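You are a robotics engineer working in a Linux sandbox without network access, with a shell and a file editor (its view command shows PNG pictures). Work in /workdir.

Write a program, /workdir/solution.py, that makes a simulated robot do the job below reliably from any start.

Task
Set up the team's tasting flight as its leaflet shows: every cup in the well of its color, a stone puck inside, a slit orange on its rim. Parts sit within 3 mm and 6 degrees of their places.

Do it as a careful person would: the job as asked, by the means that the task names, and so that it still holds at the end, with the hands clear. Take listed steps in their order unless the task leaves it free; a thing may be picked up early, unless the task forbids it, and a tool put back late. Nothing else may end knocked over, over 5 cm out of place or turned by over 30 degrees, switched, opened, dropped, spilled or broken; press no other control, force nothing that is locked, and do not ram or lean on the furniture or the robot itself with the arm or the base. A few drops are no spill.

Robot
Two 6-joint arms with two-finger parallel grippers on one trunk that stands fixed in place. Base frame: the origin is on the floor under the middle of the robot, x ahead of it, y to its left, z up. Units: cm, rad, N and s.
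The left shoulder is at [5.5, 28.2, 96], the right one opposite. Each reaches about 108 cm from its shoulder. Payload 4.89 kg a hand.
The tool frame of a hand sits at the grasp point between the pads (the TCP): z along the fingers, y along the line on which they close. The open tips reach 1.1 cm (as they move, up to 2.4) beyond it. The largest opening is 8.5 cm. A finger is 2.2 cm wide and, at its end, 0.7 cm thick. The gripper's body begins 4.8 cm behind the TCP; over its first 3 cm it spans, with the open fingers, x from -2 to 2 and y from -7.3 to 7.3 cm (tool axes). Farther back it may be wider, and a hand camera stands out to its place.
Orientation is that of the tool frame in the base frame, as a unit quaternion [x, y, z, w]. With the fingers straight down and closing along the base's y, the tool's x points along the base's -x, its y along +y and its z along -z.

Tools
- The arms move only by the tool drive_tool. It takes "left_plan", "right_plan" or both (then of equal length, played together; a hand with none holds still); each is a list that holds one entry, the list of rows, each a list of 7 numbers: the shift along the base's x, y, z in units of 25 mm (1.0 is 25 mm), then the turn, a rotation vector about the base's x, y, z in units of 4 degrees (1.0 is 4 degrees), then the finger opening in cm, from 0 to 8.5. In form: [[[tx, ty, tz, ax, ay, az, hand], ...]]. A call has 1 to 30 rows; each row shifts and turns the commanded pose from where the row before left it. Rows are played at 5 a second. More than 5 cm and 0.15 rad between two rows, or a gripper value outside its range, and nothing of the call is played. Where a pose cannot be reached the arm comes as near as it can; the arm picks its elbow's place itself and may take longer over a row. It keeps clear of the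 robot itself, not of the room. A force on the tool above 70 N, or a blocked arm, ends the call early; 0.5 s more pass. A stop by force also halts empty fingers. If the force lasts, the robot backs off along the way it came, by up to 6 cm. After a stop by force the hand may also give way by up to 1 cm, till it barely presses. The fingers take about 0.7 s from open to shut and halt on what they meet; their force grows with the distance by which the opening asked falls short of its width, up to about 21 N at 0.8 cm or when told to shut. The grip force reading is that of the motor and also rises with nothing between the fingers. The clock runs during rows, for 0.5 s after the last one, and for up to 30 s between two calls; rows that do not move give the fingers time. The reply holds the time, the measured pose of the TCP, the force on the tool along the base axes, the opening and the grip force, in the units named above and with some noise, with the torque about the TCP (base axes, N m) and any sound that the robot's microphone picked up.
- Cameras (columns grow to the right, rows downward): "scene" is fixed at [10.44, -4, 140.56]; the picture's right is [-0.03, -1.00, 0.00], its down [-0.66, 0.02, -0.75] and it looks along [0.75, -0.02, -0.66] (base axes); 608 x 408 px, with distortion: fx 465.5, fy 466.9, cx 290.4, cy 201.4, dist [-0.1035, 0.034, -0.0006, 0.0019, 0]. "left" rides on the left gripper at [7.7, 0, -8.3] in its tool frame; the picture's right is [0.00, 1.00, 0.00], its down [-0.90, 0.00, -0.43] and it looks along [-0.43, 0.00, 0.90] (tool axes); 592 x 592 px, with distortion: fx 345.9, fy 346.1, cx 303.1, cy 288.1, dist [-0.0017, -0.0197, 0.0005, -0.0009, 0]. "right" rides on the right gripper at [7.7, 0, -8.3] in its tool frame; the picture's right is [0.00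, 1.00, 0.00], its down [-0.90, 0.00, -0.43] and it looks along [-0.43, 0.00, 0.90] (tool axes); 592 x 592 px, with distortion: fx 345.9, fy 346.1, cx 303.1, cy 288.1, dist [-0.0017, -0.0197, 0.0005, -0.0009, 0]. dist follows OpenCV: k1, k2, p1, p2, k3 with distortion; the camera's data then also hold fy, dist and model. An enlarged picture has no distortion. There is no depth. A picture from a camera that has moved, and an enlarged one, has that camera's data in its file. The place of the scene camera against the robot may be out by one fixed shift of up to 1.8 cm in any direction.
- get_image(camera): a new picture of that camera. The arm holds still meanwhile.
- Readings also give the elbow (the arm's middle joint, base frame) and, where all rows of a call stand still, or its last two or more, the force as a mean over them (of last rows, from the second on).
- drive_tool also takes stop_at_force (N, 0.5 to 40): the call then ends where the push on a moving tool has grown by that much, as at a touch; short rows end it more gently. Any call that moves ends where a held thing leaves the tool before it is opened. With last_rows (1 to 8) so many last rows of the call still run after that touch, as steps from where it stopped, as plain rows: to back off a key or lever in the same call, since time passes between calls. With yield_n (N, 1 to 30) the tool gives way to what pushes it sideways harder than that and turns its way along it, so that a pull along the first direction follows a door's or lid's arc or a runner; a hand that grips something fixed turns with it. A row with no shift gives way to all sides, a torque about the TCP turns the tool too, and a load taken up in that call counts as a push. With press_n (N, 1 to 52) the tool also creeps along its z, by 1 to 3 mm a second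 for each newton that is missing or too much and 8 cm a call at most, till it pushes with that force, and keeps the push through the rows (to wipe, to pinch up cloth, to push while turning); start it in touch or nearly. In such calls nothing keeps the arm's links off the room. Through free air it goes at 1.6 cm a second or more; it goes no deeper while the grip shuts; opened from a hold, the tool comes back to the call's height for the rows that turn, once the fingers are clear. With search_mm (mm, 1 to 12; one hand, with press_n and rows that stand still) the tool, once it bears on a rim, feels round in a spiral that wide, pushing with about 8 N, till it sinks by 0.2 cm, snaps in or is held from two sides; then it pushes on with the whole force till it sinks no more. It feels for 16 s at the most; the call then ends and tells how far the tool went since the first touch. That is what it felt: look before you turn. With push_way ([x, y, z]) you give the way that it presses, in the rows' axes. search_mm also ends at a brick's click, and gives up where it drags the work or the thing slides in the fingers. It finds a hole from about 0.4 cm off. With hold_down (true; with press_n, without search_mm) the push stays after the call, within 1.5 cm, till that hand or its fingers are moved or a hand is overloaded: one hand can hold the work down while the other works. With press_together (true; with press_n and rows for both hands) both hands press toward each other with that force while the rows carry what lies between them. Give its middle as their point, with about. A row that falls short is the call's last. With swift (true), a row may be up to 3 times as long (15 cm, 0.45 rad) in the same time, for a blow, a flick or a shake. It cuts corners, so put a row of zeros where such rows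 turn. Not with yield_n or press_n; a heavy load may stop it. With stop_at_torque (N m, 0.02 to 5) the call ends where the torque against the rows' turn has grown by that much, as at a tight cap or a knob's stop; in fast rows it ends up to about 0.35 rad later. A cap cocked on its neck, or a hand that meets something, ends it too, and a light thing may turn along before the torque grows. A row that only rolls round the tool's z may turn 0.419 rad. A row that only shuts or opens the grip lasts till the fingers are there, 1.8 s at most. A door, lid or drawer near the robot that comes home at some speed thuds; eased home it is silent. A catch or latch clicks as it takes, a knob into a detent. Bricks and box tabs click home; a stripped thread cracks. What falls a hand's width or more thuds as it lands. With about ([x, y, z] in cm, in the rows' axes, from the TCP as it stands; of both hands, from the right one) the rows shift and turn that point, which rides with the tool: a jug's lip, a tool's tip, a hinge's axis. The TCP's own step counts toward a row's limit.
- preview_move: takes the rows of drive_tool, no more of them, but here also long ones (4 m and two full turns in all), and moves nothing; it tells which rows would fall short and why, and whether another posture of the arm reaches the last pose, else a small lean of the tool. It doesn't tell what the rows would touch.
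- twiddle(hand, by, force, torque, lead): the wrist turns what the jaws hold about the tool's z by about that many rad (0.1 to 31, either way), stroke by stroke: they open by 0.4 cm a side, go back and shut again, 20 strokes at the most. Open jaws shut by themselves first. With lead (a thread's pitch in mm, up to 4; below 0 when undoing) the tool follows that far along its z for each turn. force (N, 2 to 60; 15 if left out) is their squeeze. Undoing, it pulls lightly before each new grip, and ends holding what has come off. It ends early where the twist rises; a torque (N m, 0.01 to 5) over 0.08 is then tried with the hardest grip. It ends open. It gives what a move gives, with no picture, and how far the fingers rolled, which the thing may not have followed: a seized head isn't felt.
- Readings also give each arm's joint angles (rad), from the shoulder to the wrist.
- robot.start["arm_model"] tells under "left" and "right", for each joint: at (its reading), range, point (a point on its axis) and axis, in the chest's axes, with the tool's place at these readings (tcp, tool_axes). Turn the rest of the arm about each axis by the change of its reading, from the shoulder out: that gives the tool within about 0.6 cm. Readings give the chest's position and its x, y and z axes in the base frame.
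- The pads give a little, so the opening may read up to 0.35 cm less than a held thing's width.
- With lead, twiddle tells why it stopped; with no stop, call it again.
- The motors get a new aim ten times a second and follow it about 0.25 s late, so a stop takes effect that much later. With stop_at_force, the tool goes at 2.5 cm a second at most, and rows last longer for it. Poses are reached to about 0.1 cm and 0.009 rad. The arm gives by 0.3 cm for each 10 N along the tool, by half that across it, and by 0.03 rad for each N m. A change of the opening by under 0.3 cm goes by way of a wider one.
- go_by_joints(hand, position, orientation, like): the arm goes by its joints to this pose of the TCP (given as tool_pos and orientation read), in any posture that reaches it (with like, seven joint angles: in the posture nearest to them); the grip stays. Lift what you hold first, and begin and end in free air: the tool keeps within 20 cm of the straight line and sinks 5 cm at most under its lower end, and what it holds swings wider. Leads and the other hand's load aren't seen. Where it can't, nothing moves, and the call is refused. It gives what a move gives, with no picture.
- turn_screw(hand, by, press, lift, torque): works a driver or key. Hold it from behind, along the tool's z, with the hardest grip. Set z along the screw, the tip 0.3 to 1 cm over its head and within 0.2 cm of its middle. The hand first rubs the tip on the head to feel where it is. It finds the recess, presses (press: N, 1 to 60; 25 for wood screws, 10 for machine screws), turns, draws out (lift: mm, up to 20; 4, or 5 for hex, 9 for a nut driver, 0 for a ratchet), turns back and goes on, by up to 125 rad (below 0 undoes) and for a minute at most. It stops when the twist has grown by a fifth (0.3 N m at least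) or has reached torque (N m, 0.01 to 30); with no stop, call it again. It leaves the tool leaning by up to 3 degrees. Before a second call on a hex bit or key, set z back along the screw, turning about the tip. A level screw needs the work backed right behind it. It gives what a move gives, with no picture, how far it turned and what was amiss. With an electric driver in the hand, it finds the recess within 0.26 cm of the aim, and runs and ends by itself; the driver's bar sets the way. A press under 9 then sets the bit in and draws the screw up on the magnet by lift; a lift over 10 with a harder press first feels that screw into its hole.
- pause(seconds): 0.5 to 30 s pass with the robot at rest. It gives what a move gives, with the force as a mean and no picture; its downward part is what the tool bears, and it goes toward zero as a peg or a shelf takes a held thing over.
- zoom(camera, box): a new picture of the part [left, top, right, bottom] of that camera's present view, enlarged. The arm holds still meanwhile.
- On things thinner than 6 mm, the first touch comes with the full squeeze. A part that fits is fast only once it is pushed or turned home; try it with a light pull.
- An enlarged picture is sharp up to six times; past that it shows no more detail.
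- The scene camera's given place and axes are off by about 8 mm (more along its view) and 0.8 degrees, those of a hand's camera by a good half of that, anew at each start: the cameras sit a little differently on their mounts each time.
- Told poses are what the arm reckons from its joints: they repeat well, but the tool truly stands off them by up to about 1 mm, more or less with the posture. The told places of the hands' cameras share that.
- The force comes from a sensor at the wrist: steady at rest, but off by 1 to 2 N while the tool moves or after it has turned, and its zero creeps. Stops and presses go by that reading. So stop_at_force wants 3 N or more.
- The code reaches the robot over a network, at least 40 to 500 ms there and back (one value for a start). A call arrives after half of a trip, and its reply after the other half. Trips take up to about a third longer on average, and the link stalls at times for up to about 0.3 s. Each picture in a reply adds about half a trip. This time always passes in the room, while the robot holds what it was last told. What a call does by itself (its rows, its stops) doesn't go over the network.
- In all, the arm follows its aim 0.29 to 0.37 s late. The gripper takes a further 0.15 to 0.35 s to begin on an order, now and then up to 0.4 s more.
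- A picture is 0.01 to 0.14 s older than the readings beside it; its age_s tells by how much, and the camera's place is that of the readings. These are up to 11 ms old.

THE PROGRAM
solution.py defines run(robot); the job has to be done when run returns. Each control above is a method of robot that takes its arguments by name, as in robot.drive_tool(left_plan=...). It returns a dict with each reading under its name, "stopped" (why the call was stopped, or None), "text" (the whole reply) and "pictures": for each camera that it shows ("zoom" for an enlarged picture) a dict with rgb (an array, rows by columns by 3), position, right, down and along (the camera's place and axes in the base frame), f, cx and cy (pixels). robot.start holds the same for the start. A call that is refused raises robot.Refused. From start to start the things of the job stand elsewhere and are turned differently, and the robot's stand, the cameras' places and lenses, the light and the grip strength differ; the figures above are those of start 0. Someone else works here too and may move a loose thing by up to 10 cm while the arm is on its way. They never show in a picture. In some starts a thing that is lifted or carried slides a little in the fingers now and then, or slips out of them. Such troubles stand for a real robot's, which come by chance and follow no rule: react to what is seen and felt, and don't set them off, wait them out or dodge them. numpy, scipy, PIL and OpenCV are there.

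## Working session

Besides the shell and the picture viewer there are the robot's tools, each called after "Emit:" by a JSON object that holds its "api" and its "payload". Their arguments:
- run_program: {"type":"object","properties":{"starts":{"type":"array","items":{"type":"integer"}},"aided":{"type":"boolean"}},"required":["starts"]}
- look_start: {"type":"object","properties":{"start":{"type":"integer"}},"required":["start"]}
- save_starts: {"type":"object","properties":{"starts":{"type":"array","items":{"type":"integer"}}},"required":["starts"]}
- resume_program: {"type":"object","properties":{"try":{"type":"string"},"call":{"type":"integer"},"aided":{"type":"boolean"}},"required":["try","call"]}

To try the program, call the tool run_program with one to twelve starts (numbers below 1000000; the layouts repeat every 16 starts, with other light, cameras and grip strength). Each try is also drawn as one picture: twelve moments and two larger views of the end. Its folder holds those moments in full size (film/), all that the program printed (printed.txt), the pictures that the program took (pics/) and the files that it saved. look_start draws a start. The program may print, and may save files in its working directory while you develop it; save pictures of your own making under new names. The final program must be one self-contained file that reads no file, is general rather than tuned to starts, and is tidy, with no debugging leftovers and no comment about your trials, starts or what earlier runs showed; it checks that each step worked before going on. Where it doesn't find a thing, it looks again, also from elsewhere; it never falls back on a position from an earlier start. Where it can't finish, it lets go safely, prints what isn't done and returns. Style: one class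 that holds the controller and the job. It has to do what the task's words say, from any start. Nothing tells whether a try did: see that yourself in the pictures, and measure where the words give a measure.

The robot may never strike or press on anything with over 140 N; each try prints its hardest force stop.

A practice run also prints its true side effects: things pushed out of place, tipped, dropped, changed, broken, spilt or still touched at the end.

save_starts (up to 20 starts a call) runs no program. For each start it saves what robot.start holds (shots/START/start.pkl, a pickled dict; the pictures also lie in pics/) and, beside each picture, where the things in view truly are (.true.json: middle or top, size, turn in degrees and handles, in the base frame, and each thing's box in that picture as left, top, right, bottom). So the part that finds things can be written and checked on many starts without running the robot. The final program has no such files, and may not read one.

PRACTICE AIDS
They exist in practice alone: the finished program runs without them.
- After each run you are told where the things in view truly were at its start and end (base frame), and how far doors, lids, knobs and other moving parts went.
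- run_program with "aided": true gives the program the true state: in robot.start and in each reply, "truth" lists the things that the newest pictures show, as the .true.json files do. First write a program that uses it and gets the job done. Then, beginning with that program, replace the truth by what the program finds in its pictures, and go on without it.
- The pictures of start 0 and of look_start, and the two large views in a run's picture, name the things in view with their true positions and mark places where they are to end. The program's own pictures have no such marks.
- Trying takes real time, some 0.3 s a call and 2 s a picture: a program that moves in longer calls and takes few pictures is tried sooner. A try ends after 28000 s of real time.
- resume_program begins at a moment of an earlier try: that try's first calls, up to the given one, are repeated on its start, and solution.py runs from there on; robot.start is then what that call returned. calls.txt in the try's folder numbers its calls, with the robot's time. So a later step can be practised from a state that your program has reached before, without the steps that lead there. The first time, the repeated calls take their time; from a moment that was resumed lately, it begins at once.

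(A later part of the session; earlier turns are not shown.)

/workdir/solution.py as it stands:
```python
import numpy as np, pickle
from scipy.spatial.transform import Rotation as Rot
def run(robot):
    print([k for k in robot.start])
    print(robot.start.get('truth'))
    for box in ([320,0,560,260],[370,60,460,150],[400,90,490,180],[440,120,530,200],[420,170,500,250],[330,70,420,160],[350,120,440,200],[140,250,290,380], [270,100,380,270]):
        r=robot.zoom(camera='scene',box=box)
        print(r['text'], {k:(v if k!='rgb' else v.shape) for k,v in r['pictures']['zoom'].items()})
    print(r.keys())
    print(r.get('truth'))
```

View /workdir/pics/a.png

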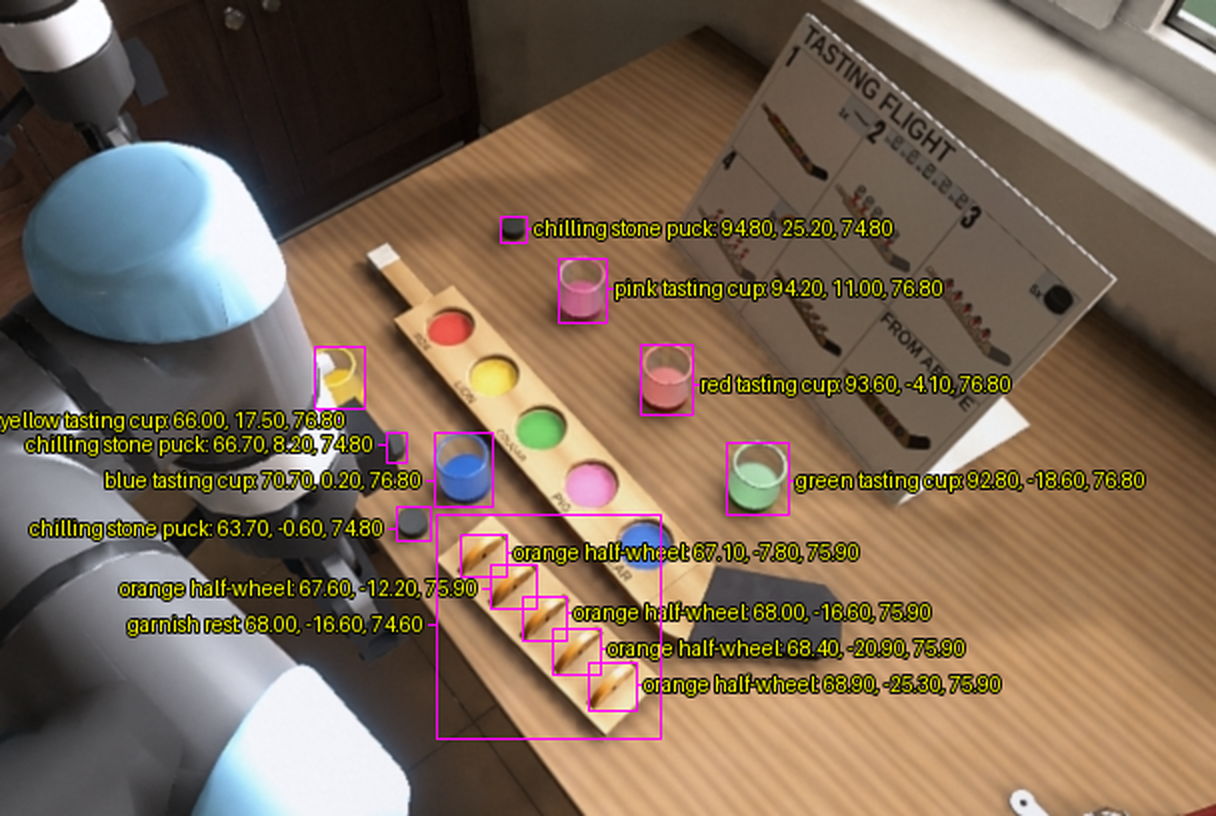

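Emit:
{"api": "run_program", "payload": {"starts": [10], "aided": true}}

```text
start 10: the program ran to its end; ended at 3 s after 9 calls; force stops 0; side effects: none; picture: runs/003_start10/film.png
truly, at the start (base frame, cm): red tasting cup middle [93.6, -4.1, 76.8], turned -63.0 degrees; chilling stone puck middle [94.8, 25.2, 74.8], turned -66.0 degrees; orange half-wheel middle [67.1, -7.8, 75.9], turned 6.0 degrees; yellow tasting cup middle [66.0, 17.5, 76.8], turned 148.0 degrees; chilling stone puck middle [66.0, 36.3, 74.8], turned -98.0 degrees; orange half-wheel middle [67.6, -12.2, 75.9], turned 6.0 degrees; green tasting cup middle [92.8, -18.6, 76.8], turned -69.0 degrees; chilling stone puck middle [63.7, -0.6, 74.8], turned 144.0 degrees; orange half-wheel middle [68.0, -16.6, 75.9], turned 6.0 degrees; pink tasting cup middle [94.2, 11.0, 76.8], turned -85.0 degrees; chilling stone puck middle [66.7, 8.2, 74.8], turned 34.0 degrees; orange half-wheel middle [68.4, -20.9, 75.9], turned 6.0 degrees; blue tasting cup middle [70.7, 0.2, 76.8], turned 110.0 degrees; chilling stone puck middle [63.8, 24.4, 74.8], turned -4.0 degrees; orange half-wheel middle [68.9, -25.3, 75.9], turned 6.0 degrees; garnish rest middle [68.0, -16.6, 74.6], turned -84.0 degrees
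truly, at the end (base frame, cm): red tasting cup middle [93.6, -4.1, 76.8], turned -63.0 degrees; chilling stone puck middle [94.8, 25.2, 74.8], turned -66.0 degrees; orange half-wheel middle [67.1, -7.8, 75.9], turned 6.0 degrees; yellow tasting cup middle [66.0, 17.5, 76.8], turned 148.0 degrees; chilling stone puck middle [66.0, 36.3, 74.8], turned -98.0 degrees; orange half-wheel middle [67.6, -12.2, 75.9], turned 6.0 degrees; green tasting cup middle [92.8, -18.6, 76.8], turned -69.0 degrees; chilling stone puck middle [63.7, -0.6, 74.8], turned 144.0 degrees; orange half-wheel middle [68.0, -16.6, 75.9], turned 6.0 degrees; pink tasting cup middle [94.2, 11.0, 76.8], turned -85.0 degrees; chilling stone puck middle [66.7, 8.2, 74.8], turned 34.0 degrees; orange half-wheel middle [68.4, -20.9, 75.9], turned 6.0 degrees; blue tasting cup middle [70.7, 0.2, 76.8], turned 110.0 degrees; chilling stone puck middle [63.8, 24.4, 74.8], turned -4.0 degrees; orange half-wheel middle [68.9, -25.3, 75.9], turned 6.0 degrees; garnish rest middle [68.0, -16.6, 74.6], turned -84.0 degrees
,  0.    ]), 'down': array([-0.5217, -0.654 , -0.5478]), 'along': array([ 0.3416,  0.4282, -0.8366]), 'f': 1137.4, 'cx': 220.2, 'cy': 244.4, 'age_s': 0.071, 'rgb': (410, 608, 3)}
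dict_keys(['stopped', 'text', '2.40 times; it has an f, cx and cy of its own', 'truth', 'pictures'])
[{'name': 'red tasting cup', 'centre': [93.6, -4.1, 76.8], 'size': [5.2, 5.2, 5.6], 'yaw': -63.0, 'tilt': 0, 'foot_top_z': [74.0, 79.6]}, {'name': 'chilling stone puck', 'centre': [94.8, 25.2, 74.8], 'size': [3.0, 3.0, 1.6], 'yaw': -66.0, 'tilt': 0, 'foot_top_z': [74.0, 75.6]}, {'name': 'orange half-wheel', 'centre': [67.1, -7.8, 75.9], 'size': [5.4, 0.7, 2.7], 'yaw': 6.0, 'tilt': 0, 'foot_top_z': [74.5, 77.2]}, {'name': 'yellow tasting cup', 'centre': [66.0, 17.5, 76.8], 'size': [5.2, 5.2, 5.6], 'yaw': 148.0, 'tilt': 0, 'foot_top_z': [74.0, 79.6]}, {'name': 'chilling stone puck', 'centre': [66.0, 36.3, 74.8], 'size': [3.0, 3.0, 1.6], 'yaw': -98.0, 'tilt': 0, 'foot_top_z': [74.0, 75.6]}, {'name': 'orange half-wheel', 'centre': [67.6, -12.2, 75.9], 'size': [5.4, 0.7, 2.7], 'yaw': 6.0, 'tilt': 0, 'foot_top_z': [74.5, 77.2]}, {'name': 'green tasting cup', 'centre': [92.8, -18.6, 76.8], 'size': [5.2, 5.2, 5.6], 'yaw': -69.0, 'tilt': 0, 'foot_top_z': [74.0, 79.6]}, {'name': 'chilling stone puck', 'centre': [63.7, -0.6, 74.8], 'size': [3.0, 3.0, 1.6], 'yaw': 144.0, 'tilt': 0, 'foot_top_z': [74.0, 75.6]}, {'name': 'orange half-wheel', 'centre': [68.0, -16.6, 75.9], 'size': [5.4, 0.7, 2.7], 'yaw': 6.0, 'tilt': 0, 'foot_top_z': [74.5, 77.2]}, {'name': 'pink tasting cup', 'centre': [94.2, 11.0, 76.8], 'size': [5.2, 5.2, 5.6], 'yaw': -85.0, 'tilt': 0, 'foot_top_z': [74.0, 79.6]}, {'name': 'chilling stone puck', 'centre': [66.7, 8.2, 74.8], 'size': [3.0, 3.0, 1.6], 'yaw': 34.0, 'tilt': 0, 'foot_top_z': [74.0, 75.6]}, {'name': 'orange half-wheel', 'centre': [68.4, -20.9, 75.9], 'size': [5.4, 0.7, 2.7], 'yaw': 6.0, 'tilt': 0, 'foot_top_z': [74.5, 77.2]}, {'name': 'blue tasting cup', 'centre':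 [70.7, 0.2, 76.8], 'size': [5.2, 5.2, 5.6], 'yaw': 110.0, 'tilt': 0, 'foot_top_z': [74.0, 79.6]}, {'name': 'chilling stone puck', 'centre': [63.8, 24.4, 74.8], 'size': [3.0, 3.0, 1.6], 'yaw': -4.0, 'tilt': 0, 'foot_top_z': [74.0, 75.6]}, {'name': 'orange half-wheel', 'centre': [68.9, -25.3, 75.9], 'size': [5.4, 0.7, 2.7], 'yaw': 6.0, 'tilt': 0, 'foot_top_z': [74.5, 77.2]}, {'name': 'garnish rest', 'centre': [68.0, -16.6, 74.6], 'size': [23.0, 7.0, 1.2], 'yaw': -84.0, 'tilt': 0, 'foot_top_z': [74.0, 75.2]}]
```

```bash
cd /workdir; ls runs/003_start10 runs/003_start10/pics; head -c 1500 runs/003_start10/calls.txt; python3 -c "
from PIL import Image
import glob
fs=sorted(glob.glob('runs/003_start10/pics/*zoom*.png'))
print(fs,[Image.open(f).size for f in fs])
im=Image.new('RGB',(1824,1224))
for i,f in enumerate(fs): im.paste(Image.open(f),((i%3)*608,(i//3)*408))
im.save('pics/a.png')"
```

```text
runs/003_start10:
calls.txt
film
film.png
pics
printed.txt
solution.py

runs/003_start10/pics:
000_left.json
000_left.png
000_right.json
000_right.png
000_scene.json
000_scene.png
001_zoom.json
001_zoom.png
002_zoom.json
002_zoom.png
003_zoom.json
003_zoom.png
004_zoom.json
004_zoom.png
005_zoom.json
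005_zoom.png
006_zoom.json
006_zoom.png
007_zoom.json
007_zoom.png
008_zoom.json
008_zoom.png
009_zoom.json
009_zoom.png
1 0.1 s zoom
2 0.4 s zoom
3 0.7 s zoom
4 1.0 s zoom
5 1.3 s zoom
6 1.6 s zoom
7 1.9 s zoom
8 2.2 s zoom
9 2.5 s zoom
['runs/003_start10/pics/001_zoom.png', 'runs/003_start10/pics/002_zoom.png', 'runs/003_start10/pics/003_zoom.png', 'runs/003_start10/pics/004_zoom.png', 'runs/003_start10/pics/005_zoom.png', 'runs/003_start10/pics/006_zoom.png', 'runs/003_start10/pics/007_zoom.png', 'runs/003_start10/pics/008_zoom.png', 'runs/003_start10/pics/009_zoom.png'] [(608, 410), (608, 410), (608, 410), (608, 410), (608, 410), (608, 410), (608, 410), (608, 410), (608, 410)]
```

View /workdir/pics/a.png

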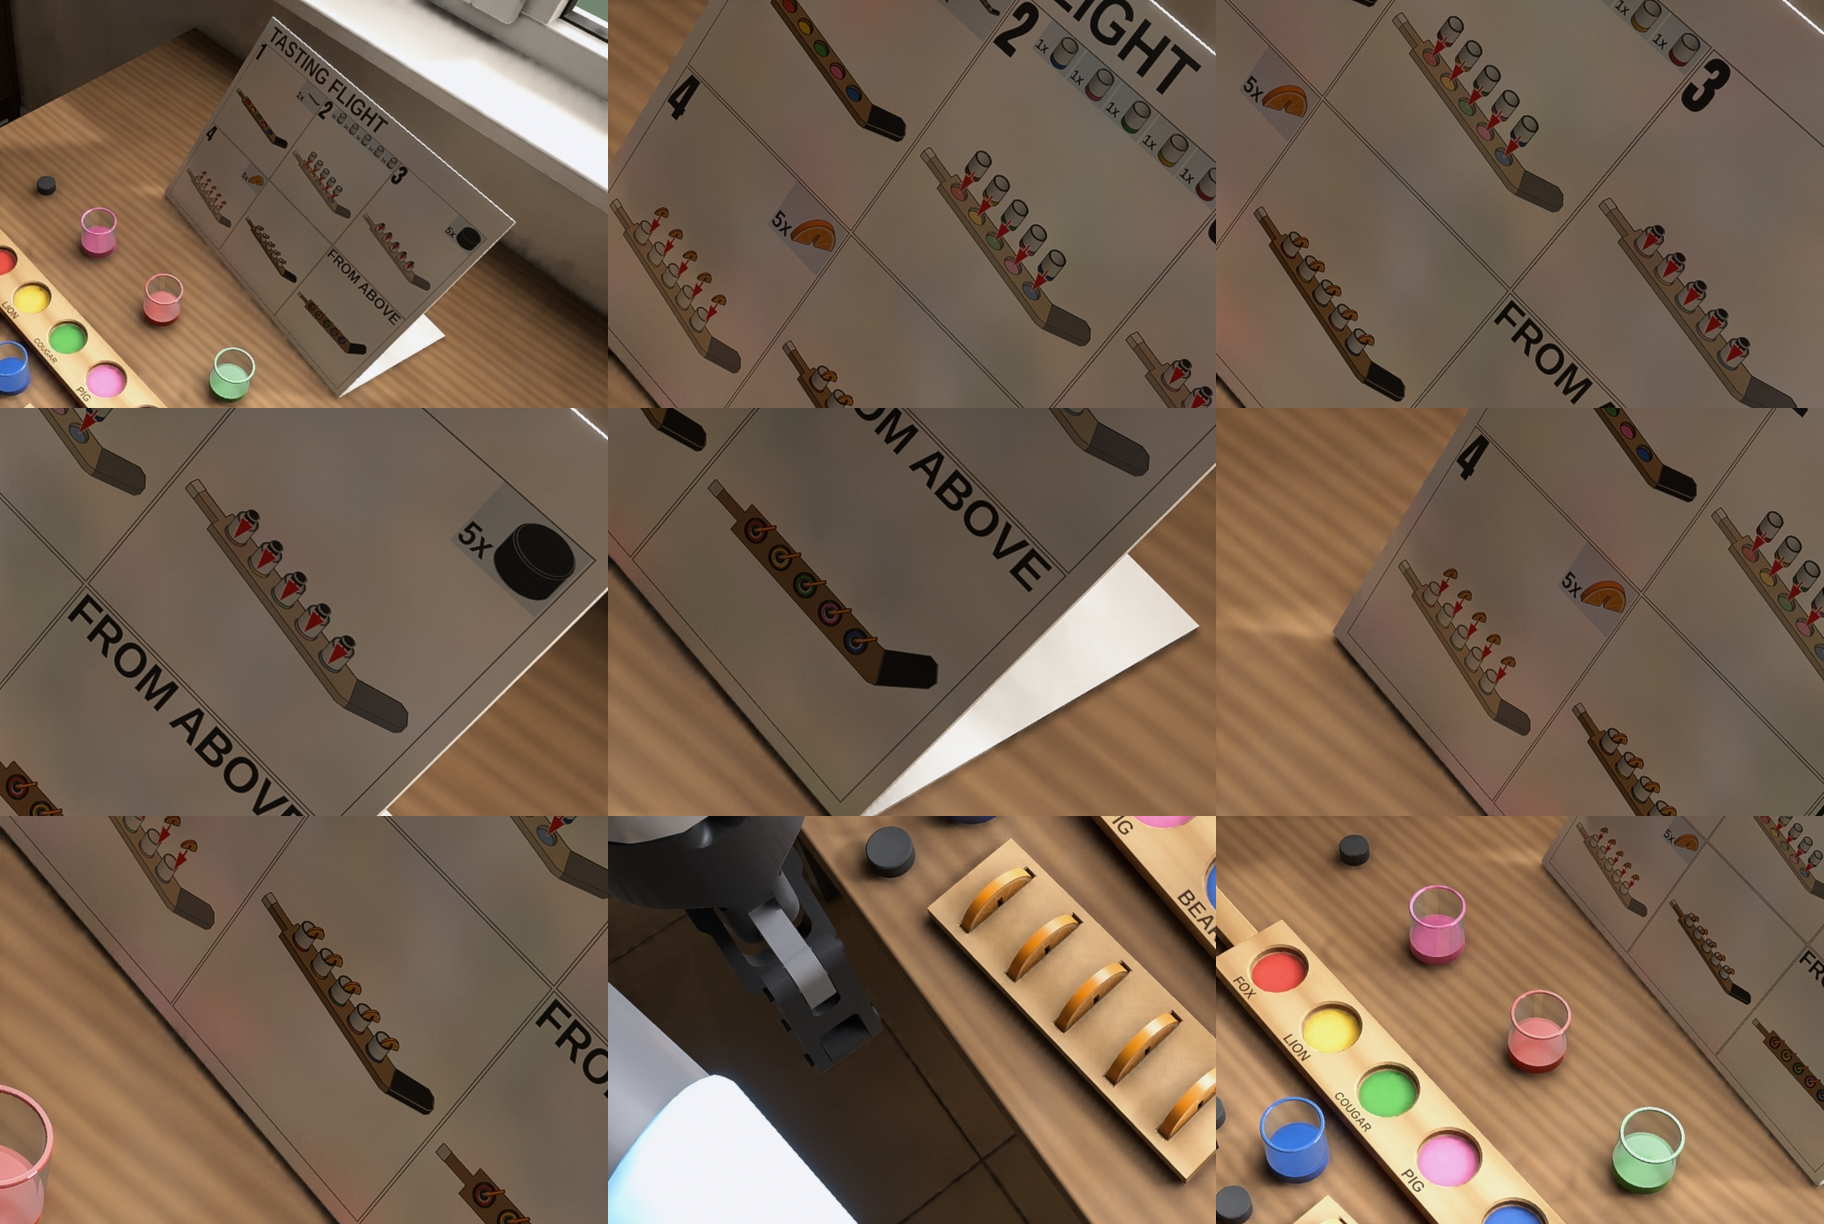

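```bash
cd /workdir; cat > cams.py <<'E'
import pickle,numpy as np,sys
from scipy.spatial.transform import Rotation as Rot
np.set_printoptions(precision=2,suppress=True,linewidth=200)
for s in map(int,sys.argv[1:]):
    d=pickle.load(open(f'shots/{s}/start.pkl','rb'))
    for h in ['left','right']:
        R=Rot.from_quat(d[h+'_orientation']).as_matrix(); p=np.array(d[h+'_tool_pos']); c=d['pictures'][h]
        print(s,h[0],R.T@(c['position']-p),R.T@c['right'],R.T@c['along'],c['f'],c['cx'],c['cy'],c['rgb'].shape,c.get('dist'),c.get('model'), d[h+'_joint angles'])
    c=d['pictures']['scene']; print('    scene',c['f'],c['cx'],c['cy'],c['rgb'].shape,c.get('dist'),c.get('model'))
E
python3 cams.py $(seq 0 15)
```

```text
0 l [ 7.63 -0.05 -8.33] [0. 1. 0.] [-0.43  0.    0.9 ] 345.9 303.1 288.1 (592, 592, 3) [-0.   -0.02  0.   -0.    0.  ] radial [0.038, 0.461, 0.0, 1.4, 1.861, 1.571, 0.037]
0 r [ 7.8   0.07 -8.23] [0. 1. 0.] [-0.43 -0.    0.9 ] 345.9 303.1 288.1 (592, 592, 3) [-0.   -0.02  0.   -0.    0.  ] radial [0.009, -0.031, 0.0, 1.759, 1.728, 1.571, 0.009]
    scene 465.5 290.4 201.4 (408, 608, 3) [-0.1   0.03 -0.    0.    0.  ] radial
1 l [ 7.67  0.05 -8.33] [-0.  1. -0.] [-0.43  0.    0.9 ] 345.9 303.1 288.1 (592, 592, 3) [-0.   -0.02  0.   -0.    0.  ] radial [0.002, 0.138, 0.0, 1.719, 1.861, 1.571, 0.002]
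1 r [ 7.68 -0.12 -8.22] [-0.  1. -0.] [-0.43  0.    0.9 ] 345.9 303.1 288.1 (592, 592, 3) [-0.   -0.02  0.   -0.    0.  ] radial [0.253, 0.096, 0.0, 1.632, 1.726, 1.569, 0.253]
    scene 480.4 290.4 201.4 (408, 608, 3) [-0.1   0.03 -0.    0.    0.  ] radial
2 l [ 7.62 -0.01 -8.33] [ 0.  1. -0.] [-0.43  0.    0.9 ] 345.9 303.1 288.1 (592, 592, 3) [-0.   -0.02  0.   -0.    0.  ] radial [0.127, -0.024, 0.0, 1.798, 1.773, 1.571, 0.129]
2 r [ 7.84 -0.05 -8.19] [-0.  1. -0.] [-0.43  0.    0.9 ] 345.9 303.1 288.1 (592, 592, 3) [-0.   -0.02  0.   -0.    0.  ] radial [-0.005, 0.133, 0.0, 1.602, 1.735, 1.571, -0.005]
    scene 403.7 290.4 201.4 (408, 608, 3) [-0.1   0.03 -0.    0.    0.  ] radial
3 l [ 7.72 -0.   -8.33] [0. 1. 0.] [-0.43 -0.    0.9 ] 345.9 303.1 288.1 (592, 592, 3) [-0.   -0.02  0.   -0.    0.  ] radial [-0.058, 0.023, 0.0, 1.794, 1.817, 1.574, -0.059]
3 r [ 7.56  0.05 -8.24] [ 0.  1. -0.] [-0.43  0.    0.9 ] 345.9 303.1 288.1 (592, 592, 3) [-0.   -0.02  0.   -0.    0.  ] radial [-0.042, 0.23, 0.0, 1.567, 1.796, 1.569, -0.042]
    scene 468.5 290.4 201.4 (408, 608, 3) [-0.1   0.03 -0.    0.    0.  ] radial
4 l [ 7.69 -0.05 -8.32] [-0.  1.  0.] [-0.43 -0.    0.9 ] 345.9 303.1 288.1 (592, 592, 3) [-0.   -0.02  0.   -0.    0.  ] radial [0.305, 0.211, 0.0, 1.747, 1.958, 1.571, 0.305]
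4 r [ 7.7   0.13 -8.24] [-0.  1.  0.] [-0.43 -0.    0.9 ] 345.9 303.1 288.1 (592, 592, 3) [-0.   -0.02  0.   -0.    0.  ] radial [-0.038, 0.12, 0.0, 1.639, 1.761, 1.571, -0.038]
    scene 514.5 290.4 201.4 (408, 608, 3) [-0.1   0.03 -0.    0.    0.  ] radial
5 l [ 7.69 -0.01 -8.33] [-0.  1. -0.] [-0.43  0.    0.9 ] 345.9 303.1 288.1 (592, 592, 3) [-0.   -0.02  0.   -0.    0.  ] radial [0.049, 0.293, 0.0, 1.457, 1.751, 1.571, 0.049]
5 r [ 7.82 -0.05 -8.23] [ 0.  1. -0.] [-0.43  0.    0.9 ] 345.9 303.1 288.1 (592, 592, 3) [-0.   -0.02  0.   -0.    0.  ] radial [-0.119, 0.265, 0.0, 1.436, 1.703, 1.571, -0.117]
    scene 452.0 290.4 201.4 (408, 608, 3) [-0.1   0.03 -0.    0.    0.  ] radial
6 l [ 7.7  -0.06 -8.33] [-0.  1. -0.] [-0.43  0.    0.9 ] 345.9 303.1 288.1 (592, 592, 3) [-0.   -0.02  0.   -0.    0.  ] radial [0.18, 0.319, 0.0, 1.595, 1.916, 1.573, 0.18]
6 r [ 7.6   0.15 -8.23] [-0.  1.  0.] [-0.43 -0.    0.9 ] 345.9 303.1 288.1 (592, 592, 3) [-0.   -0.02  0.   -0.    0.  ] radial [-0.126, -0.051, 0.0, 1.923, 1.874, 1.571, -0.127]
    scene 449.6 290.4 201.4 (408, 608, 3) [-0.1   0.03 -0.    0.    0.  ] radial
7 l [ 7.68 -0.06 -8.36] [ 0.  1. -0.] [-0.43  0.    0.9 ] 345.9 303.1 288.1 (592, 592, 3) [-0.   -0.02  0.   -0.    0.  ] radial [0.199, 0.22, 0.0, 1.658, 1.878, 1.571, 0.199]
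7 r [ 7.67  0.12 -8.24] [0. 1. 0.] [-0.43  0.    0.9 ] 345.9 303.1 288.1 (592, 592, 3) [-0.   -0.02  0.   -0.    0.  ] radial [0.031, 0.307, 0.0, 1.546, 1.854, 1.571, 0.031]
    scene 474.4 290.4 201.4 (408, 608, 3) [-0.1   0.03 -0.    0.    0.  ] radial
8 l [ 7.65 -0.01 -8.32] [0. 1. 0.] [-0.43 -0.    0.9 ] 345.9 303.1 288.1 (592, 592, 3) [-0.   -0.02  0.   -0.    0.  ] radial [0.288, 0.14, 0.0, 1.625, 1.765, 1.571, 0.288]
8 r [ 7.83 -0.02 -8.23] [0. 1. 0.] [-0.43 -0.    0.9 ] 345.9 303.1 288.1 (592, 592, 3) [-0.   -0.02  0.   -0.    0.  ] radial [-0.084, -0.021, 0.0, 1.918, 1.899, 1.571, -0.084]
    scene 447.7 290.4 201.4 (408, 608, 3) [-0.1   0.03 -0.    0.    0.  ] radial
9 l [ 7.67  0.02 -8.31] [-0.  1. -0.] [-0.43  0.    0.9 ] 345.9 303.1 288.1 (592, 592, 3) [-0.   -0.02  0.   -0.    0.  ] radial [0.12, 0.3, 0.0, 1.429, 1.73, 1.571, 0.12]
9 r [ 7.8  -0.08 -8.23] [ 0.  1. -0.] [-0.43  0.    0.9 ] 345.9 303.1 288.1 (592, 592, 3) [-0.   -0.02  0.   -0.    0.  ] radial [-0.056, 0.016, 0.0, 1.976, 1.99, 1.571, -0.054]
    scene 369.5 290.4 201.4 (408, 608, 3) [-0.1   0.03 -0.    0.    0.  ] radial
10 l [ 7.62  0.01 -8.35] [-0.  1. -0.] [-0.43  0.    0.9 ] 345.9 303.1 288.1 (592, 592, 3) [-0.   -0.02  0.   -0.    0.  ] radial [0.073, 0.11, 0.0, 1.717, 1.829, 1.571, 0.073]
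10 r [ 7.8  -0.07 -8.25] [-0.  1. -0.] [-0.43  0.    0.9 ] 345.9 303.1 288.1 (592, 592, 3) [-0.   -0.02  0.   -0.    0.  ] radial [0.223, 0.066, 0.0, 1.662, 1.728, 1.571, 0.225]
    scene 473.6 290.4 201.4 (408, 608, 3) [-0.1   0.03 -0.    0.    0.  ] radial
11 l [ 7.71 -0.03 -8.37] [-0.  1.  0.] [-0.43 -0.    0.9 ] 345.9 303.1 288.1 (592, 592, 3) [-0.   -0.02  0.   -0.    0.  ] radial [0.145, 0.108, 0.0, 1.646, 1.754, 1.571, 0.147]
11 r [ 7.61  0.09 -8.24] [-0.  1.  0.] [-0.43 -0.    0.9 ] 345.9 303.1 288.1 (592, 592, 3) [-0.   -0.02  0.   -0.    0.  ] radial [-0.122, 0.183, 0.0, 1.653, 1.836, 1.571, -0.12]
    scene 442.7 290.4 201.4 (408, 608, 3) [-0.1   0.03 -0.    0.    0.  ] radial
12 l [ 7.71 -0.05 -8.32] [-0.  1. -0.] [-0.43  0.    0.9 ] 345.9 303.1 288.1 (592, 592, 3) [-0.   -0.02  0.   -0.    0.  ] radial [-0.105, 0.305, 0.0, 1.492, 1.796, 1.571, -0.105]
12 r [ 7.65  0.15 -8.25] [-0.  1. -0.] [-0.43  0.    0.9 ] 345.9 303.1 288.1 (592, 592, 3) [-0.   -0.02  0.   -0.    0.  ] radial [0.246, 0.113, 0.0, 1.735, 1.848, 1.571, 0.246]
    scene 514.5 290.4 201.4 (408, 608, 3) [-0.1   0.03 -0.    0.    0.  ] radial
13 l [ 7.63 -0.08 -8.36] [0. 1. 0.] [-0.43  0.    0.9 ] 345.9 303.1 288.1 (592, 592, 3) [-0.   -0.02  0.   -0.    0.  ] radial [0.028, 0.054, 0.0, 1.674, 1.726, 1.571, 0.026]
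13 r [ 7.8   0.13 -8.24] [0. 1. 0.] [-0.43  0.    0.9 ] 345.9 303.1 288.1 (592, 592, 3) [-0.   -0.02  0.   -0.    0.  ] radial [0.066, 0.375, 0.0, 1.503, 1.88, 1.571, 0.066]
    scene 514.5 290.4 201.4 (408, 608, 3) [-0.1   0.03 -0.    0.    0.  ] radial
14 l [ 7.68 -0.06 -8.37] [ 0.  1. -0.] [-0.43  0.    0.9 ] 345.9 303.1 288.1 (592, 592, 3) [-0.   -0.02  0.   -0.    0.  ] radial [0.066, 0.042, 0.0, 1.829, 1.873, 1.571, 0.068]
14 r [ 7.7   0.12 -8.21] [-0.  1. -0.] [-0.43  0.    0.9 ] 345.9 303.1 288.1 (592, 592, 3) [-0.   -0.02  0.   -0.    0.  ] radial [-0.866, -0.272, 0.0, 2.135, 1.862, 1.571, -0.866]
    scene 395.0 290.4 201.4 (408, 608, 3) [-0.1   0.03 -0.    0.    0.  ] radial
15 l [ 7.73  0.05 -8.32] [ 0.  1. -0.] [-0.43  0.    0.9 ] 345.9 303.1 288.1 (592, 592, 3) [-0.   -0.02  0.   -0.    0.  ] radial [-0.707, -0.567, 0.0, 2.142, 1.574, 1.571, -0.707]
15 r [ 7.61 -0.15 -8.23] [-0.  1. -0.] [-0.43  0.    0.9 ] 345.9 303.1 288.1 (592, 592, 3) [-0.   -0.02  0.   -0.    0.  ] radial [0.632, 0.286, 0.0, 1.412, 1.7, 1.571, 0.632]
    scene 514.5 290.4 201.4 (408, 608, 3) [-0.1   0.03 -0.    0.    0.  ] radial
```

Emit:
{"api": "save_starts", "payload": {"starts": [16,17,18,19,20,21,22,23,24,25,26,27,28,29,30,31]}}

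```text
shots/16: start.pkl, pics/000_scene.true.json, pics/000_right.true.json, pics/000_left.true.json
shots/17: start.pkl, pics/000_scene.true.json, pics/000_right.true.json, pics/000_left.true.json
shots/18: start.pkl, pics/000_scene.true.json, pics/000_right.true.json, pics/000_left.true.json
shots/19: start.pkl, pics/000_scene.true.json, pics/000_right.true.json, pics/000_left.true.json
shots/20: start.pkl, pics/000_scene.true.json, pics/000_right.true.json, pics/000_left.true.json
shots/21: start.pkl, pics/000_scene.true.json, pics/000_right.true.json, pics/000_left.true.json
shots/22: start.pkl, pics/000_scene.true.json, pics/000_right.true.json, pics/000_left.true.json
shots/23: start.pkl, pics/000_scene.true.json, pics/000_right.true.json, pics/000_left.true.json
shots/24: start.pkl, pics/000_scene.true.json, pics/000_right.true.json, pics/000_left.true.json
shots/25: start.pkl, pics/000_scene.true.json, pics/000_right.true.json, pics/000_left.true.json
shots/26: start.pkl, pics/000_scene.true.json, pics/000_right.true.json, pics/000_left.true.json
shots/27: start.pkl, pics/000_scene.true.json, pics/000_right.true.json, pics/000_left.true.json
shots/28: start.pkl, pics/000_scene.true.json, pics/000_right.true.json, pics/000_left.true.json
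shots/29: start.pkl, pics/000_scene.true.json, pics/000_right.true.json, pics/000_left.true.json
shots/30: start.pkl, pics/000_scene.true.json, pics/000_right.true.json, pics/000_left.true.json
shots/31: start.pkl, pics/000_scene.true.json, pics/000_right.true.json, pics/000_left.true.json
```

```bash
cd /workdir; python3 -c "
import json,pickle,numpy as np
for s in range(16,32):
    T={}
    for c in ['scene','left','right']:
        for t in json.load(open(f'shots/{s}/pics/000_{c}.true.json'))['things']:
            T[(t['name'],tuple(t['centre']))]=t
    d=pickle.load(open(f'shots/{s}/start.pkl','rb'))
    print('==',s,'L',d['left_tool_pos'],'R',d['right_tool_pos'],'cam',d['pictures']['scene']['position'], d['pictures']['scene']['f'],d['pictures']['left']['f'])
    print('  ',[(k[0][0],)+k[1] for k,t in T.items() if 'cup' in k[0]], [(k[0][:5],)+k[1]+(t['yaw'],) for k,t in T.items() if not any(n in k[0] for n in ['cup','puck','wheel'])])
from PIL import Image
im=Image.new('RGB',(608*4,408*4))
for i in range(16):
    im.paste(Image.open(f'shots/{16+i}/pics/000_scene.png'),((i%4)*608,(i//4)*408))
im.resize((1945,1305),Image.LANCZOS).save(f'pics/a.png')
"

```

```text
== 16 L [51.7, 21.64, 105.85] R [57.26, -27.24, 100.22] cam [103.57 -56.97 157.11] 340.7 345.9
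   [('r', 88.8, -3.8, 76.8), ('y', 77.2, 21.5, 76.8), ('g', 96.3, -9.1, 76.8), ('p', 77.1, 9.5, 76.8), ('b', 81.9, 1.4, 76.8)] [('hocke', 77.7, -9.7, 74.9, -45.0)]
== 17 L [62.95, 36.39, 98.19] R [62.36, -20.45, 102.35] cam [143.88 -80.87 154.96] 514.5 345.9
   [('r', 96.5, 2.3, 76.8), ('y', 77.9, 22.0, 76.8), ('g', 103.4, -2.1, 76.8), ('p', 86.2, 15.2, 76.8), ('b', 91.1, 8.9, 76.8)] [('hocke', 84.8, -2.6, 74.9, -45.0)]
== 18 L [62.81, 17.17, 107.04] R [69.19, -34.98, 105.23] cam [ 14.24  -7.   155.84] 398.9 345.9
   [('r', 86.4, -8.2, 76.8), ('y', 65.5, 16.2, 76.8), ('g', 98.5, -19.4, 76.8), ('p', 74.1, 7.0, 76.8), ('b', 80.4, -0.5, 76.8)] [('garni', 74.5, -36.9, 74.6, -51.0)]
== 19 L [58.2, 25.62, 100.15] R [40.69, -59.61, 100.63] cam [107.44 -82.04 150.77] 390.6 345.9
   [('r', 78.6, -14.1, 76.8), ('y', 78.5, 25.3, 76.8), ('g', 102.6, -1.1, 76.8), ('p', 85.2, 15.5, 76.8), ('b', 92.8, 8.0, 76.8)] []
== 20 L [52.93, 18.22, 105.04] R [70.11, -33.67, 100.76] cam [ 10.9   18.2  151.84] 424.7 345.9
   [('r', 83.7, -4.3, 76.8), ('y', 36.9, 0.5, 76.8), ('g', 95.5, -16.4, 76.8), ('p', 50.9, -15.3, 76.8), ('b', 74.7, 7.8, 76.8)] [('garni', 77.4, -37.7, 74.6, -38.0)]
== 21 L [57.77, 27.01, 105.0] R [58.95, -19.99, 103.32] cam [ -3.7   -9.3  133.08] 502.4 345.9
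   [('r', 80.6, 2.0, 76.8), ('y', 48.5, 0.0, 76.8), ('g', 91.7, -6.4, 76.8), ('p', 66.3, 21.5, 76.8), ('b', 58.6, -11.7, 76.8)] [('hocke', 77.7, -9.7, 74.9, -45.0)]
== 22 L [54.8, 11.89, 106.03] R [58.18, -26.46, 105.88] cam [  9.44   2.23 158.59] 390.3 345.9
   [('r', 85.0, -6.5, 76.8), ('y', 39.6, 8.8, 76.8), ('g', 92.7, -12.9, 76.8), ('p', 80.1, 3.3, 76.8), ('b', 66.9, -27.1, 76.8)] [('hocke', 74.2, -13.2, 74.9, -45.0)]
== 23 L [58.77, 29.41, 105.55] R [58.32, -28.26, 104.64] cam [  6.19  15.95 143.88] 462.9 345.9
   [('r', 90.5, -2.5, 76.8), ('y', 50.7, -0.6, 76.8), ('g', 97.2, -5.9, 76.8), ('p', 76.0, 9.4, 76.8), ('b', 84.5, 5.0, 76.8)] [('hocke', 77.7, -9.7, 74.9, -45.0)]
== 24 L [54.05, 15.07, 105.98] R [68.66, -39.01, 102.01] cam [ 82.36 -88.07 135.8 ] 475.4 345.9
   [('r', 88.6, -6.0, 76.8), ('y', 67.4, -17.9, 76.8), ('g', 104.0, -18.4, 76.8), ('p', 75.6, 7.7, 76.8), ('b', 84.5, 1.5, 76.8)] [('garni', 83.8, -36.0, 74.6, -46.0)]
== 25 L [62.94, 24.22, 107.84] R [52.17, -20.47, 107.21] cam [  4.56  -2.2  140.81] 421.7 345.9
   [('r', 86.9, -10.1, 76.8), ('y', 68.8, 18.7, 76.8), ('g', 96.6, -17.3, 76.8), ('p', 71.4, 2.1, 76.8), ('b', 80.7, -1.8, 76.8)] [('hocke', 74.2, -13.2, 74.9, -45.0)]
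== 26 L [68.75, 27.77, 103.19] R [65.87, -22.63, 104.36] cam [ 57.14  97.99 167.99] 514.5 345.9
   [('r', 93.6, -4.1, 76.8), ('y', 66.0, 17.5, 76.8), ('g', 92.8, -18.6, 76.8), ('p', 94.2, 11.0, 76.8), ('b', 70.7, 0.2, 76.8)] [('garni', 68.0, -16.6, 74.6, -84.0)]
== 27 L [69.78, 30.25, 100.67] R [37.6, -63.27, 100.71] cam [ 60.81 -84.17 165.01] 411.6 345.9
   [('r', 91.5, -7.6, 76.8), ('y', 68.8, 13.4, 76.8), ('g', 100.8, -19.8, 76.8), ('p', 72.5, 6.4, 76.8), ('b', 81.8, -1.0, 76.8)] [('tasti', 96.4, 11.8, 87.3, -45.0)]
== 28 L [73.15, 31.42, 98.08] R [52.8, -18.75, 108.41] cam [103.73 -65.06 142.71] 384.4 345.9
   [('r', 93.4, -0.5, 76.8), ('y', 72.0, 23.5, 76.8), ('g', 97.0, -8.4, 76.8), ('p', 77.1, 16.6, 76.8), ('b', 84.5, 5.4, 76.8)] [('tasti', 106.4, 12.2, 87.3, -46.0)]
== 29 L [69.47, 29.38, 98.14] R [63.99, -27.69, 103.21] cam [  79.54 -102.9   167.35] 514.5 345.9
   [('r', 64.6, -15.9, 76.8), ('y', 69.4, 16.2, 76.8), ('g', 93.4, -6.0, 76.8), ('p', 76.4, 6.9, 76.8), ('b', 84.9, 3.2, 76.8)] [('hocke', 77.7, -9.7, 74.9, -45.0)]
== 30 L [52.14, 20.56, 106.07] R [53.5, -16.67, 107.66] cam [ 77.64 -62.58 152.41] 386.3 345.9
   [('r', 92.0, -3.2, 76.8), ('y', 76.4, 19.5, 76.8), ('g', 100.5, -11.9, 76.8), ('p', 79.5, 10.8, 76.8), ('b', 88.9, 5.5, 76.8)] [('hocke', 81.2, -6.2, 74.9, -45.0)]
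== 31 L [40.65, 50.32, 105.3] R [47.33, 3.78, 106.22] cam [134.85  22.97 139.11] 420.6 345.9
   [('r', 75.6, 60.9, 76.8), ('y', 28.8, 31.8, 76.8), ('g', 87.8, 61.3, 76.8), ('p', 51.5, 60.5, 76.8), ('b', 65.3, 61.8, 76.8)] [('tasti', 63.1, 78.7, 87.3, -3.0)]
```

View /workdir/pics/a.png

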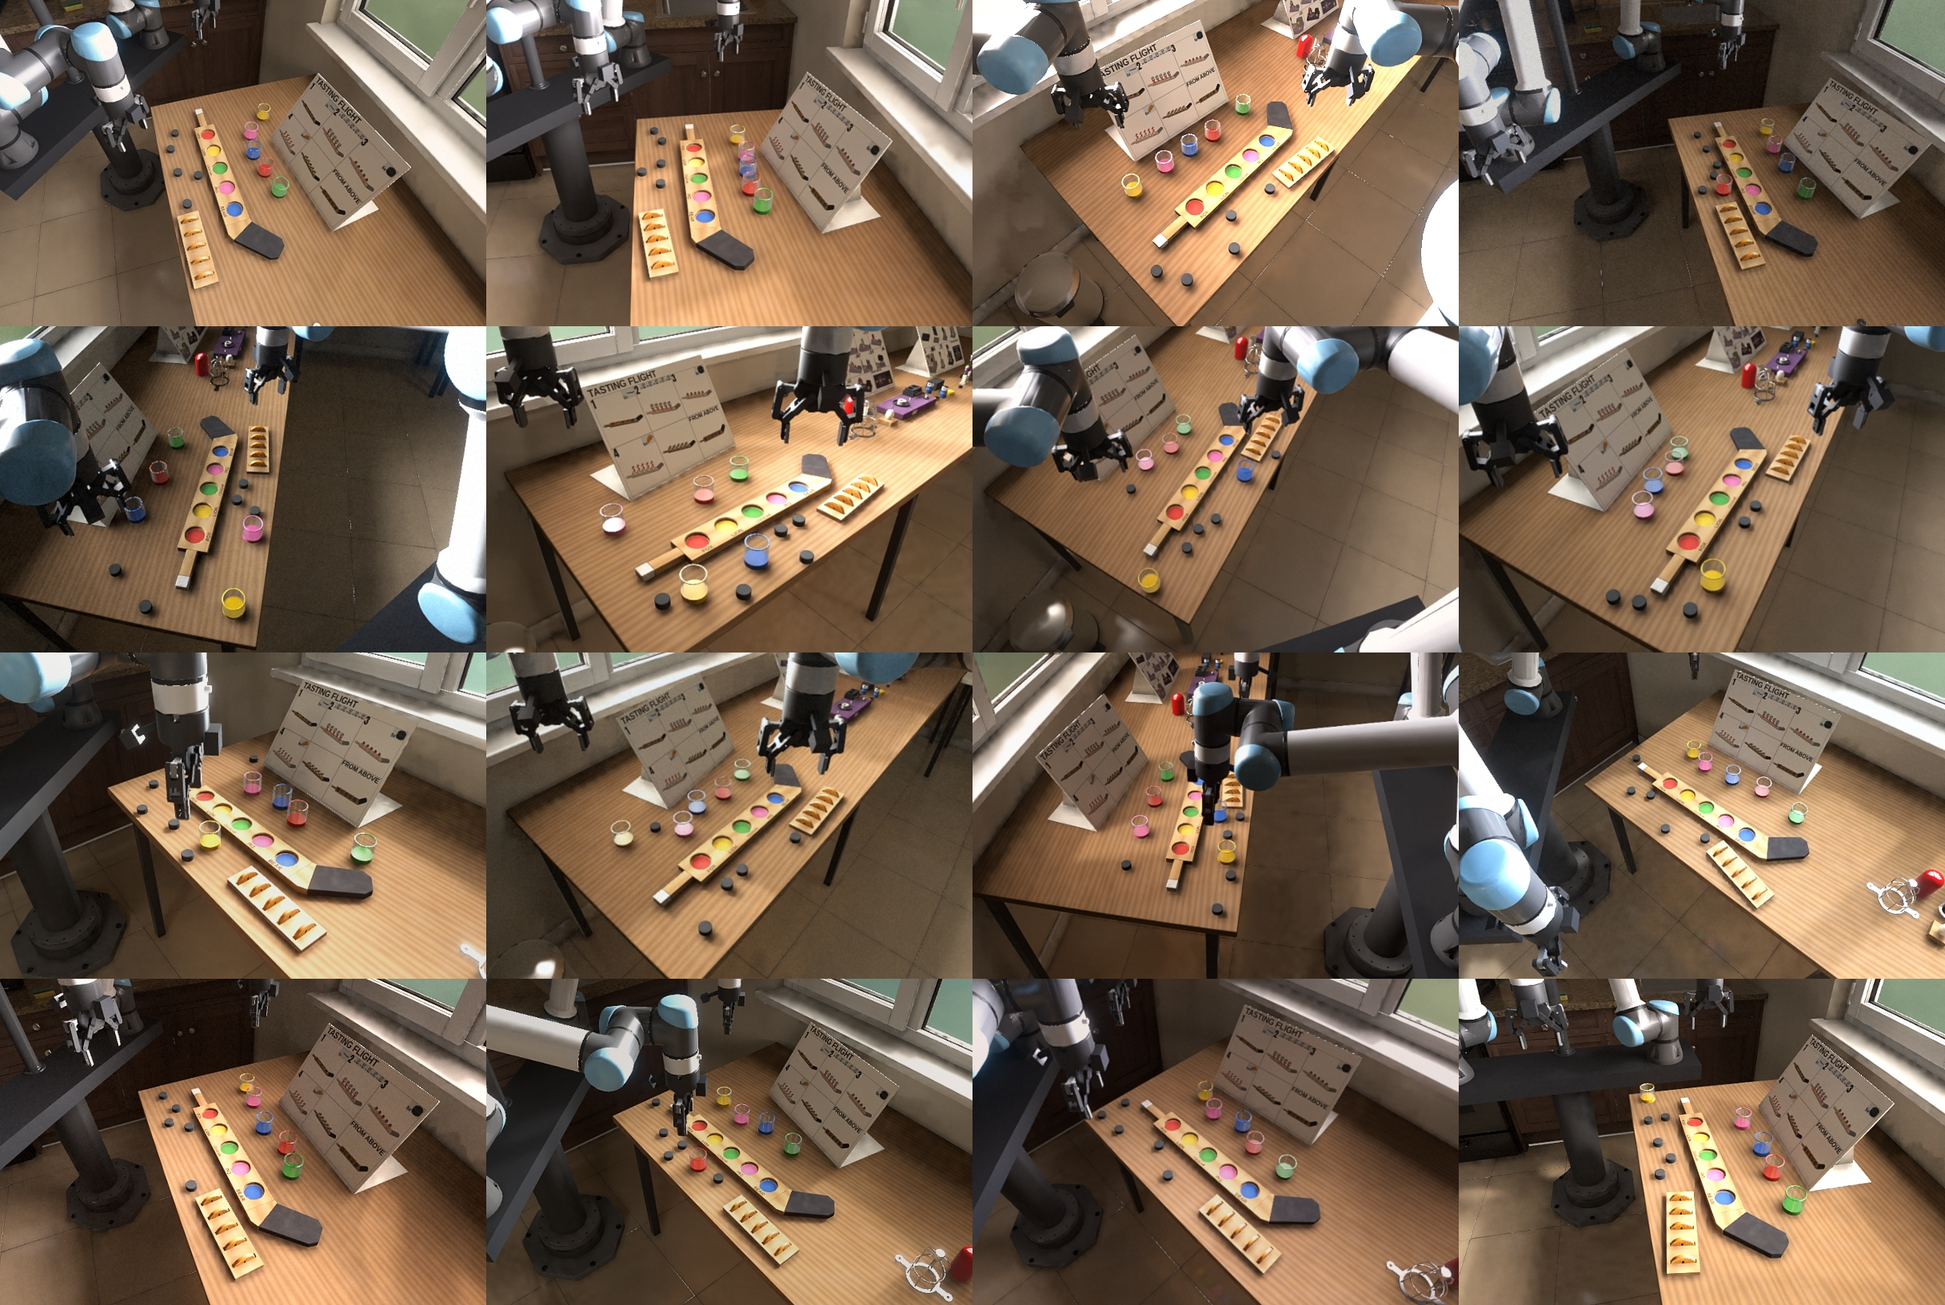

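```bash
mkdir -p /workdir/dev; cd /workdir; cat > dev/lib0.py <<'E'
import numpy as np, pickle, time, cv2
from scipy.spatial.transform import Rotation as Rot
np.set_printoptions(precision=3,suppress=True,linewidth=200)
DOWN=np.diag([-1.,1,-1])
def pose(yaw=0,tilt=0,head=None):
    R=Rot.from_euler('z',yaw,degrees=True).as_matrix()@DOWN
    if tilt:
        h=np.radians(yaw if head is None else head)
        R=Rot.from_rotvec(np.radians(tilt)*np.array([np.sin(h),-np.cos(h),0])).as_matrix()@R
    return R
class X:
    def __init__(s,robot):
        s.r=robot; s.last=robot.start; s.grip={h:min(8.5,robot.start[h+'_finger_gap']) for h in('left','right')}
        s.st=dict(robot.start)
    def upd(s,r):
        s.last=r; s.st.update(r); return r
    def tcp(s,h): return np.array(s.st[h+'_tool_pos']),Rot.from_quat(s.st[h+'_orientation']).as_matrix()
    def move(s,h,p=None,R=None,g=None,step=3.,astep=0.12,hold=0,**kw):
        p0,R0=s.tcp(h)
        p=p0 if p is None else np.array(p,float); R=R0 if R is None else R
        if g is not None: s.grip[h]=g
        d=p-p0; w=Rot.from_matrix(R@R0.T).as_rotvec()
        n=int(max(1,np.ceil(np.linalg.norm(d)/step),np.ceil(np.linalg.norm(w)/astep)))
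        rows=[list(d/n/2.5)+list(np.degrees(w)/n/4)+[s.grip[h]]]*n+[[0]*6+[s.grip[h]]]*hold
        while rows:
            t=time.time()
            r=s.upd(s.r.drive_tool(**{h+'_plan':[rows[:30]]},**kw)); rows=rows[30:]
            q,Q=s.tcp(h)
            print(h,'t',r['time_s'],'real %.1f'%(time.time()-t),'pos',q,'err',q-p,'rot %.2f'%np.degrees(Rot.from_matrix(Q@R.T).magnitude()),'F',r[h+'_force'],'gap',r[h+'_finger_gap'],r[h+'_grasp_force'],r['stopped'],list(r.get('pictures',{})))
            if r['stopped']: break
        return r
    def cam_to(s,h,c,R,**kw):
        return s.move(h,np.array(c)-R@np.array([7.7,0,-8.3]),R,**kw)
    def pic(s,h):
        t=time.time(); r=s.r.get_image(camera=h); p=r['pictures'][h]; p['rgb']; print('pic real',time.time()-t); s.pics=p; return p
    def zoom(s,h,P,half,pic):
        d=np.array(P)-pic['position']; z=d@pic['along']; u=pic['cx']+pic['f']*(d@pic['right'])/z; v=pic['cy']+pic['f']*(d@pic['down'])/z
        w=pic['f']*half/z
        r=s.r.zoom(camera=h,box=[int(u-w),int(v-w),int(u+w),int(v+w)]); return r['pictures']['zoom']
E
cat dev/lib0.py - > solution.py <<'E'
def run(robot):
    x=X(robot)
    r=x.move('right',[60,-28,105],pose(0),hold=2)
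    print(r['text']); print(r.keys())
    R=pose(50,35)
    x.cam_to('right',[93,-30,100],R,hold=2)
    p=x.pic('right')
    x.zoom('right',[113,-8.5,80],8,p)
    x.zoom('right',[102.5,0.5,80],8,p)
    x.zoom('right',[92,9.5,80],8,p)
    x.zoom('right',[96.3,-9.1,76.8],4,p)
    # orange from the side
    R=pose(-44,30)
    x.cam_to('right',[60,-18,97],R,hold=2)
    x.cam_to('right',[62,-19.5,89],R,hold=2)
    p=x.pic('right')
    x.zoom('right',[75.4,-32.5,75.9],4,p)
    x.zoom('right',[71.4,-27.7,75],3,p)
    x.cam_to('right',[60,-18,100],R,hold=2)
    x.move('right',[75,-8,97],pose(45),hold=2)
    p=x.pic('right')
    x.zoom('right',[76,-8,75],5,p)
    x.zoom('right',[81.9,1.4,77],4,p)
    print(x.last['text'])
    print(robot.preview_move(right_plan=[[[12,0,-4,0,0,0,8.5]]])['text'])
E
```

```text
(no output)
```

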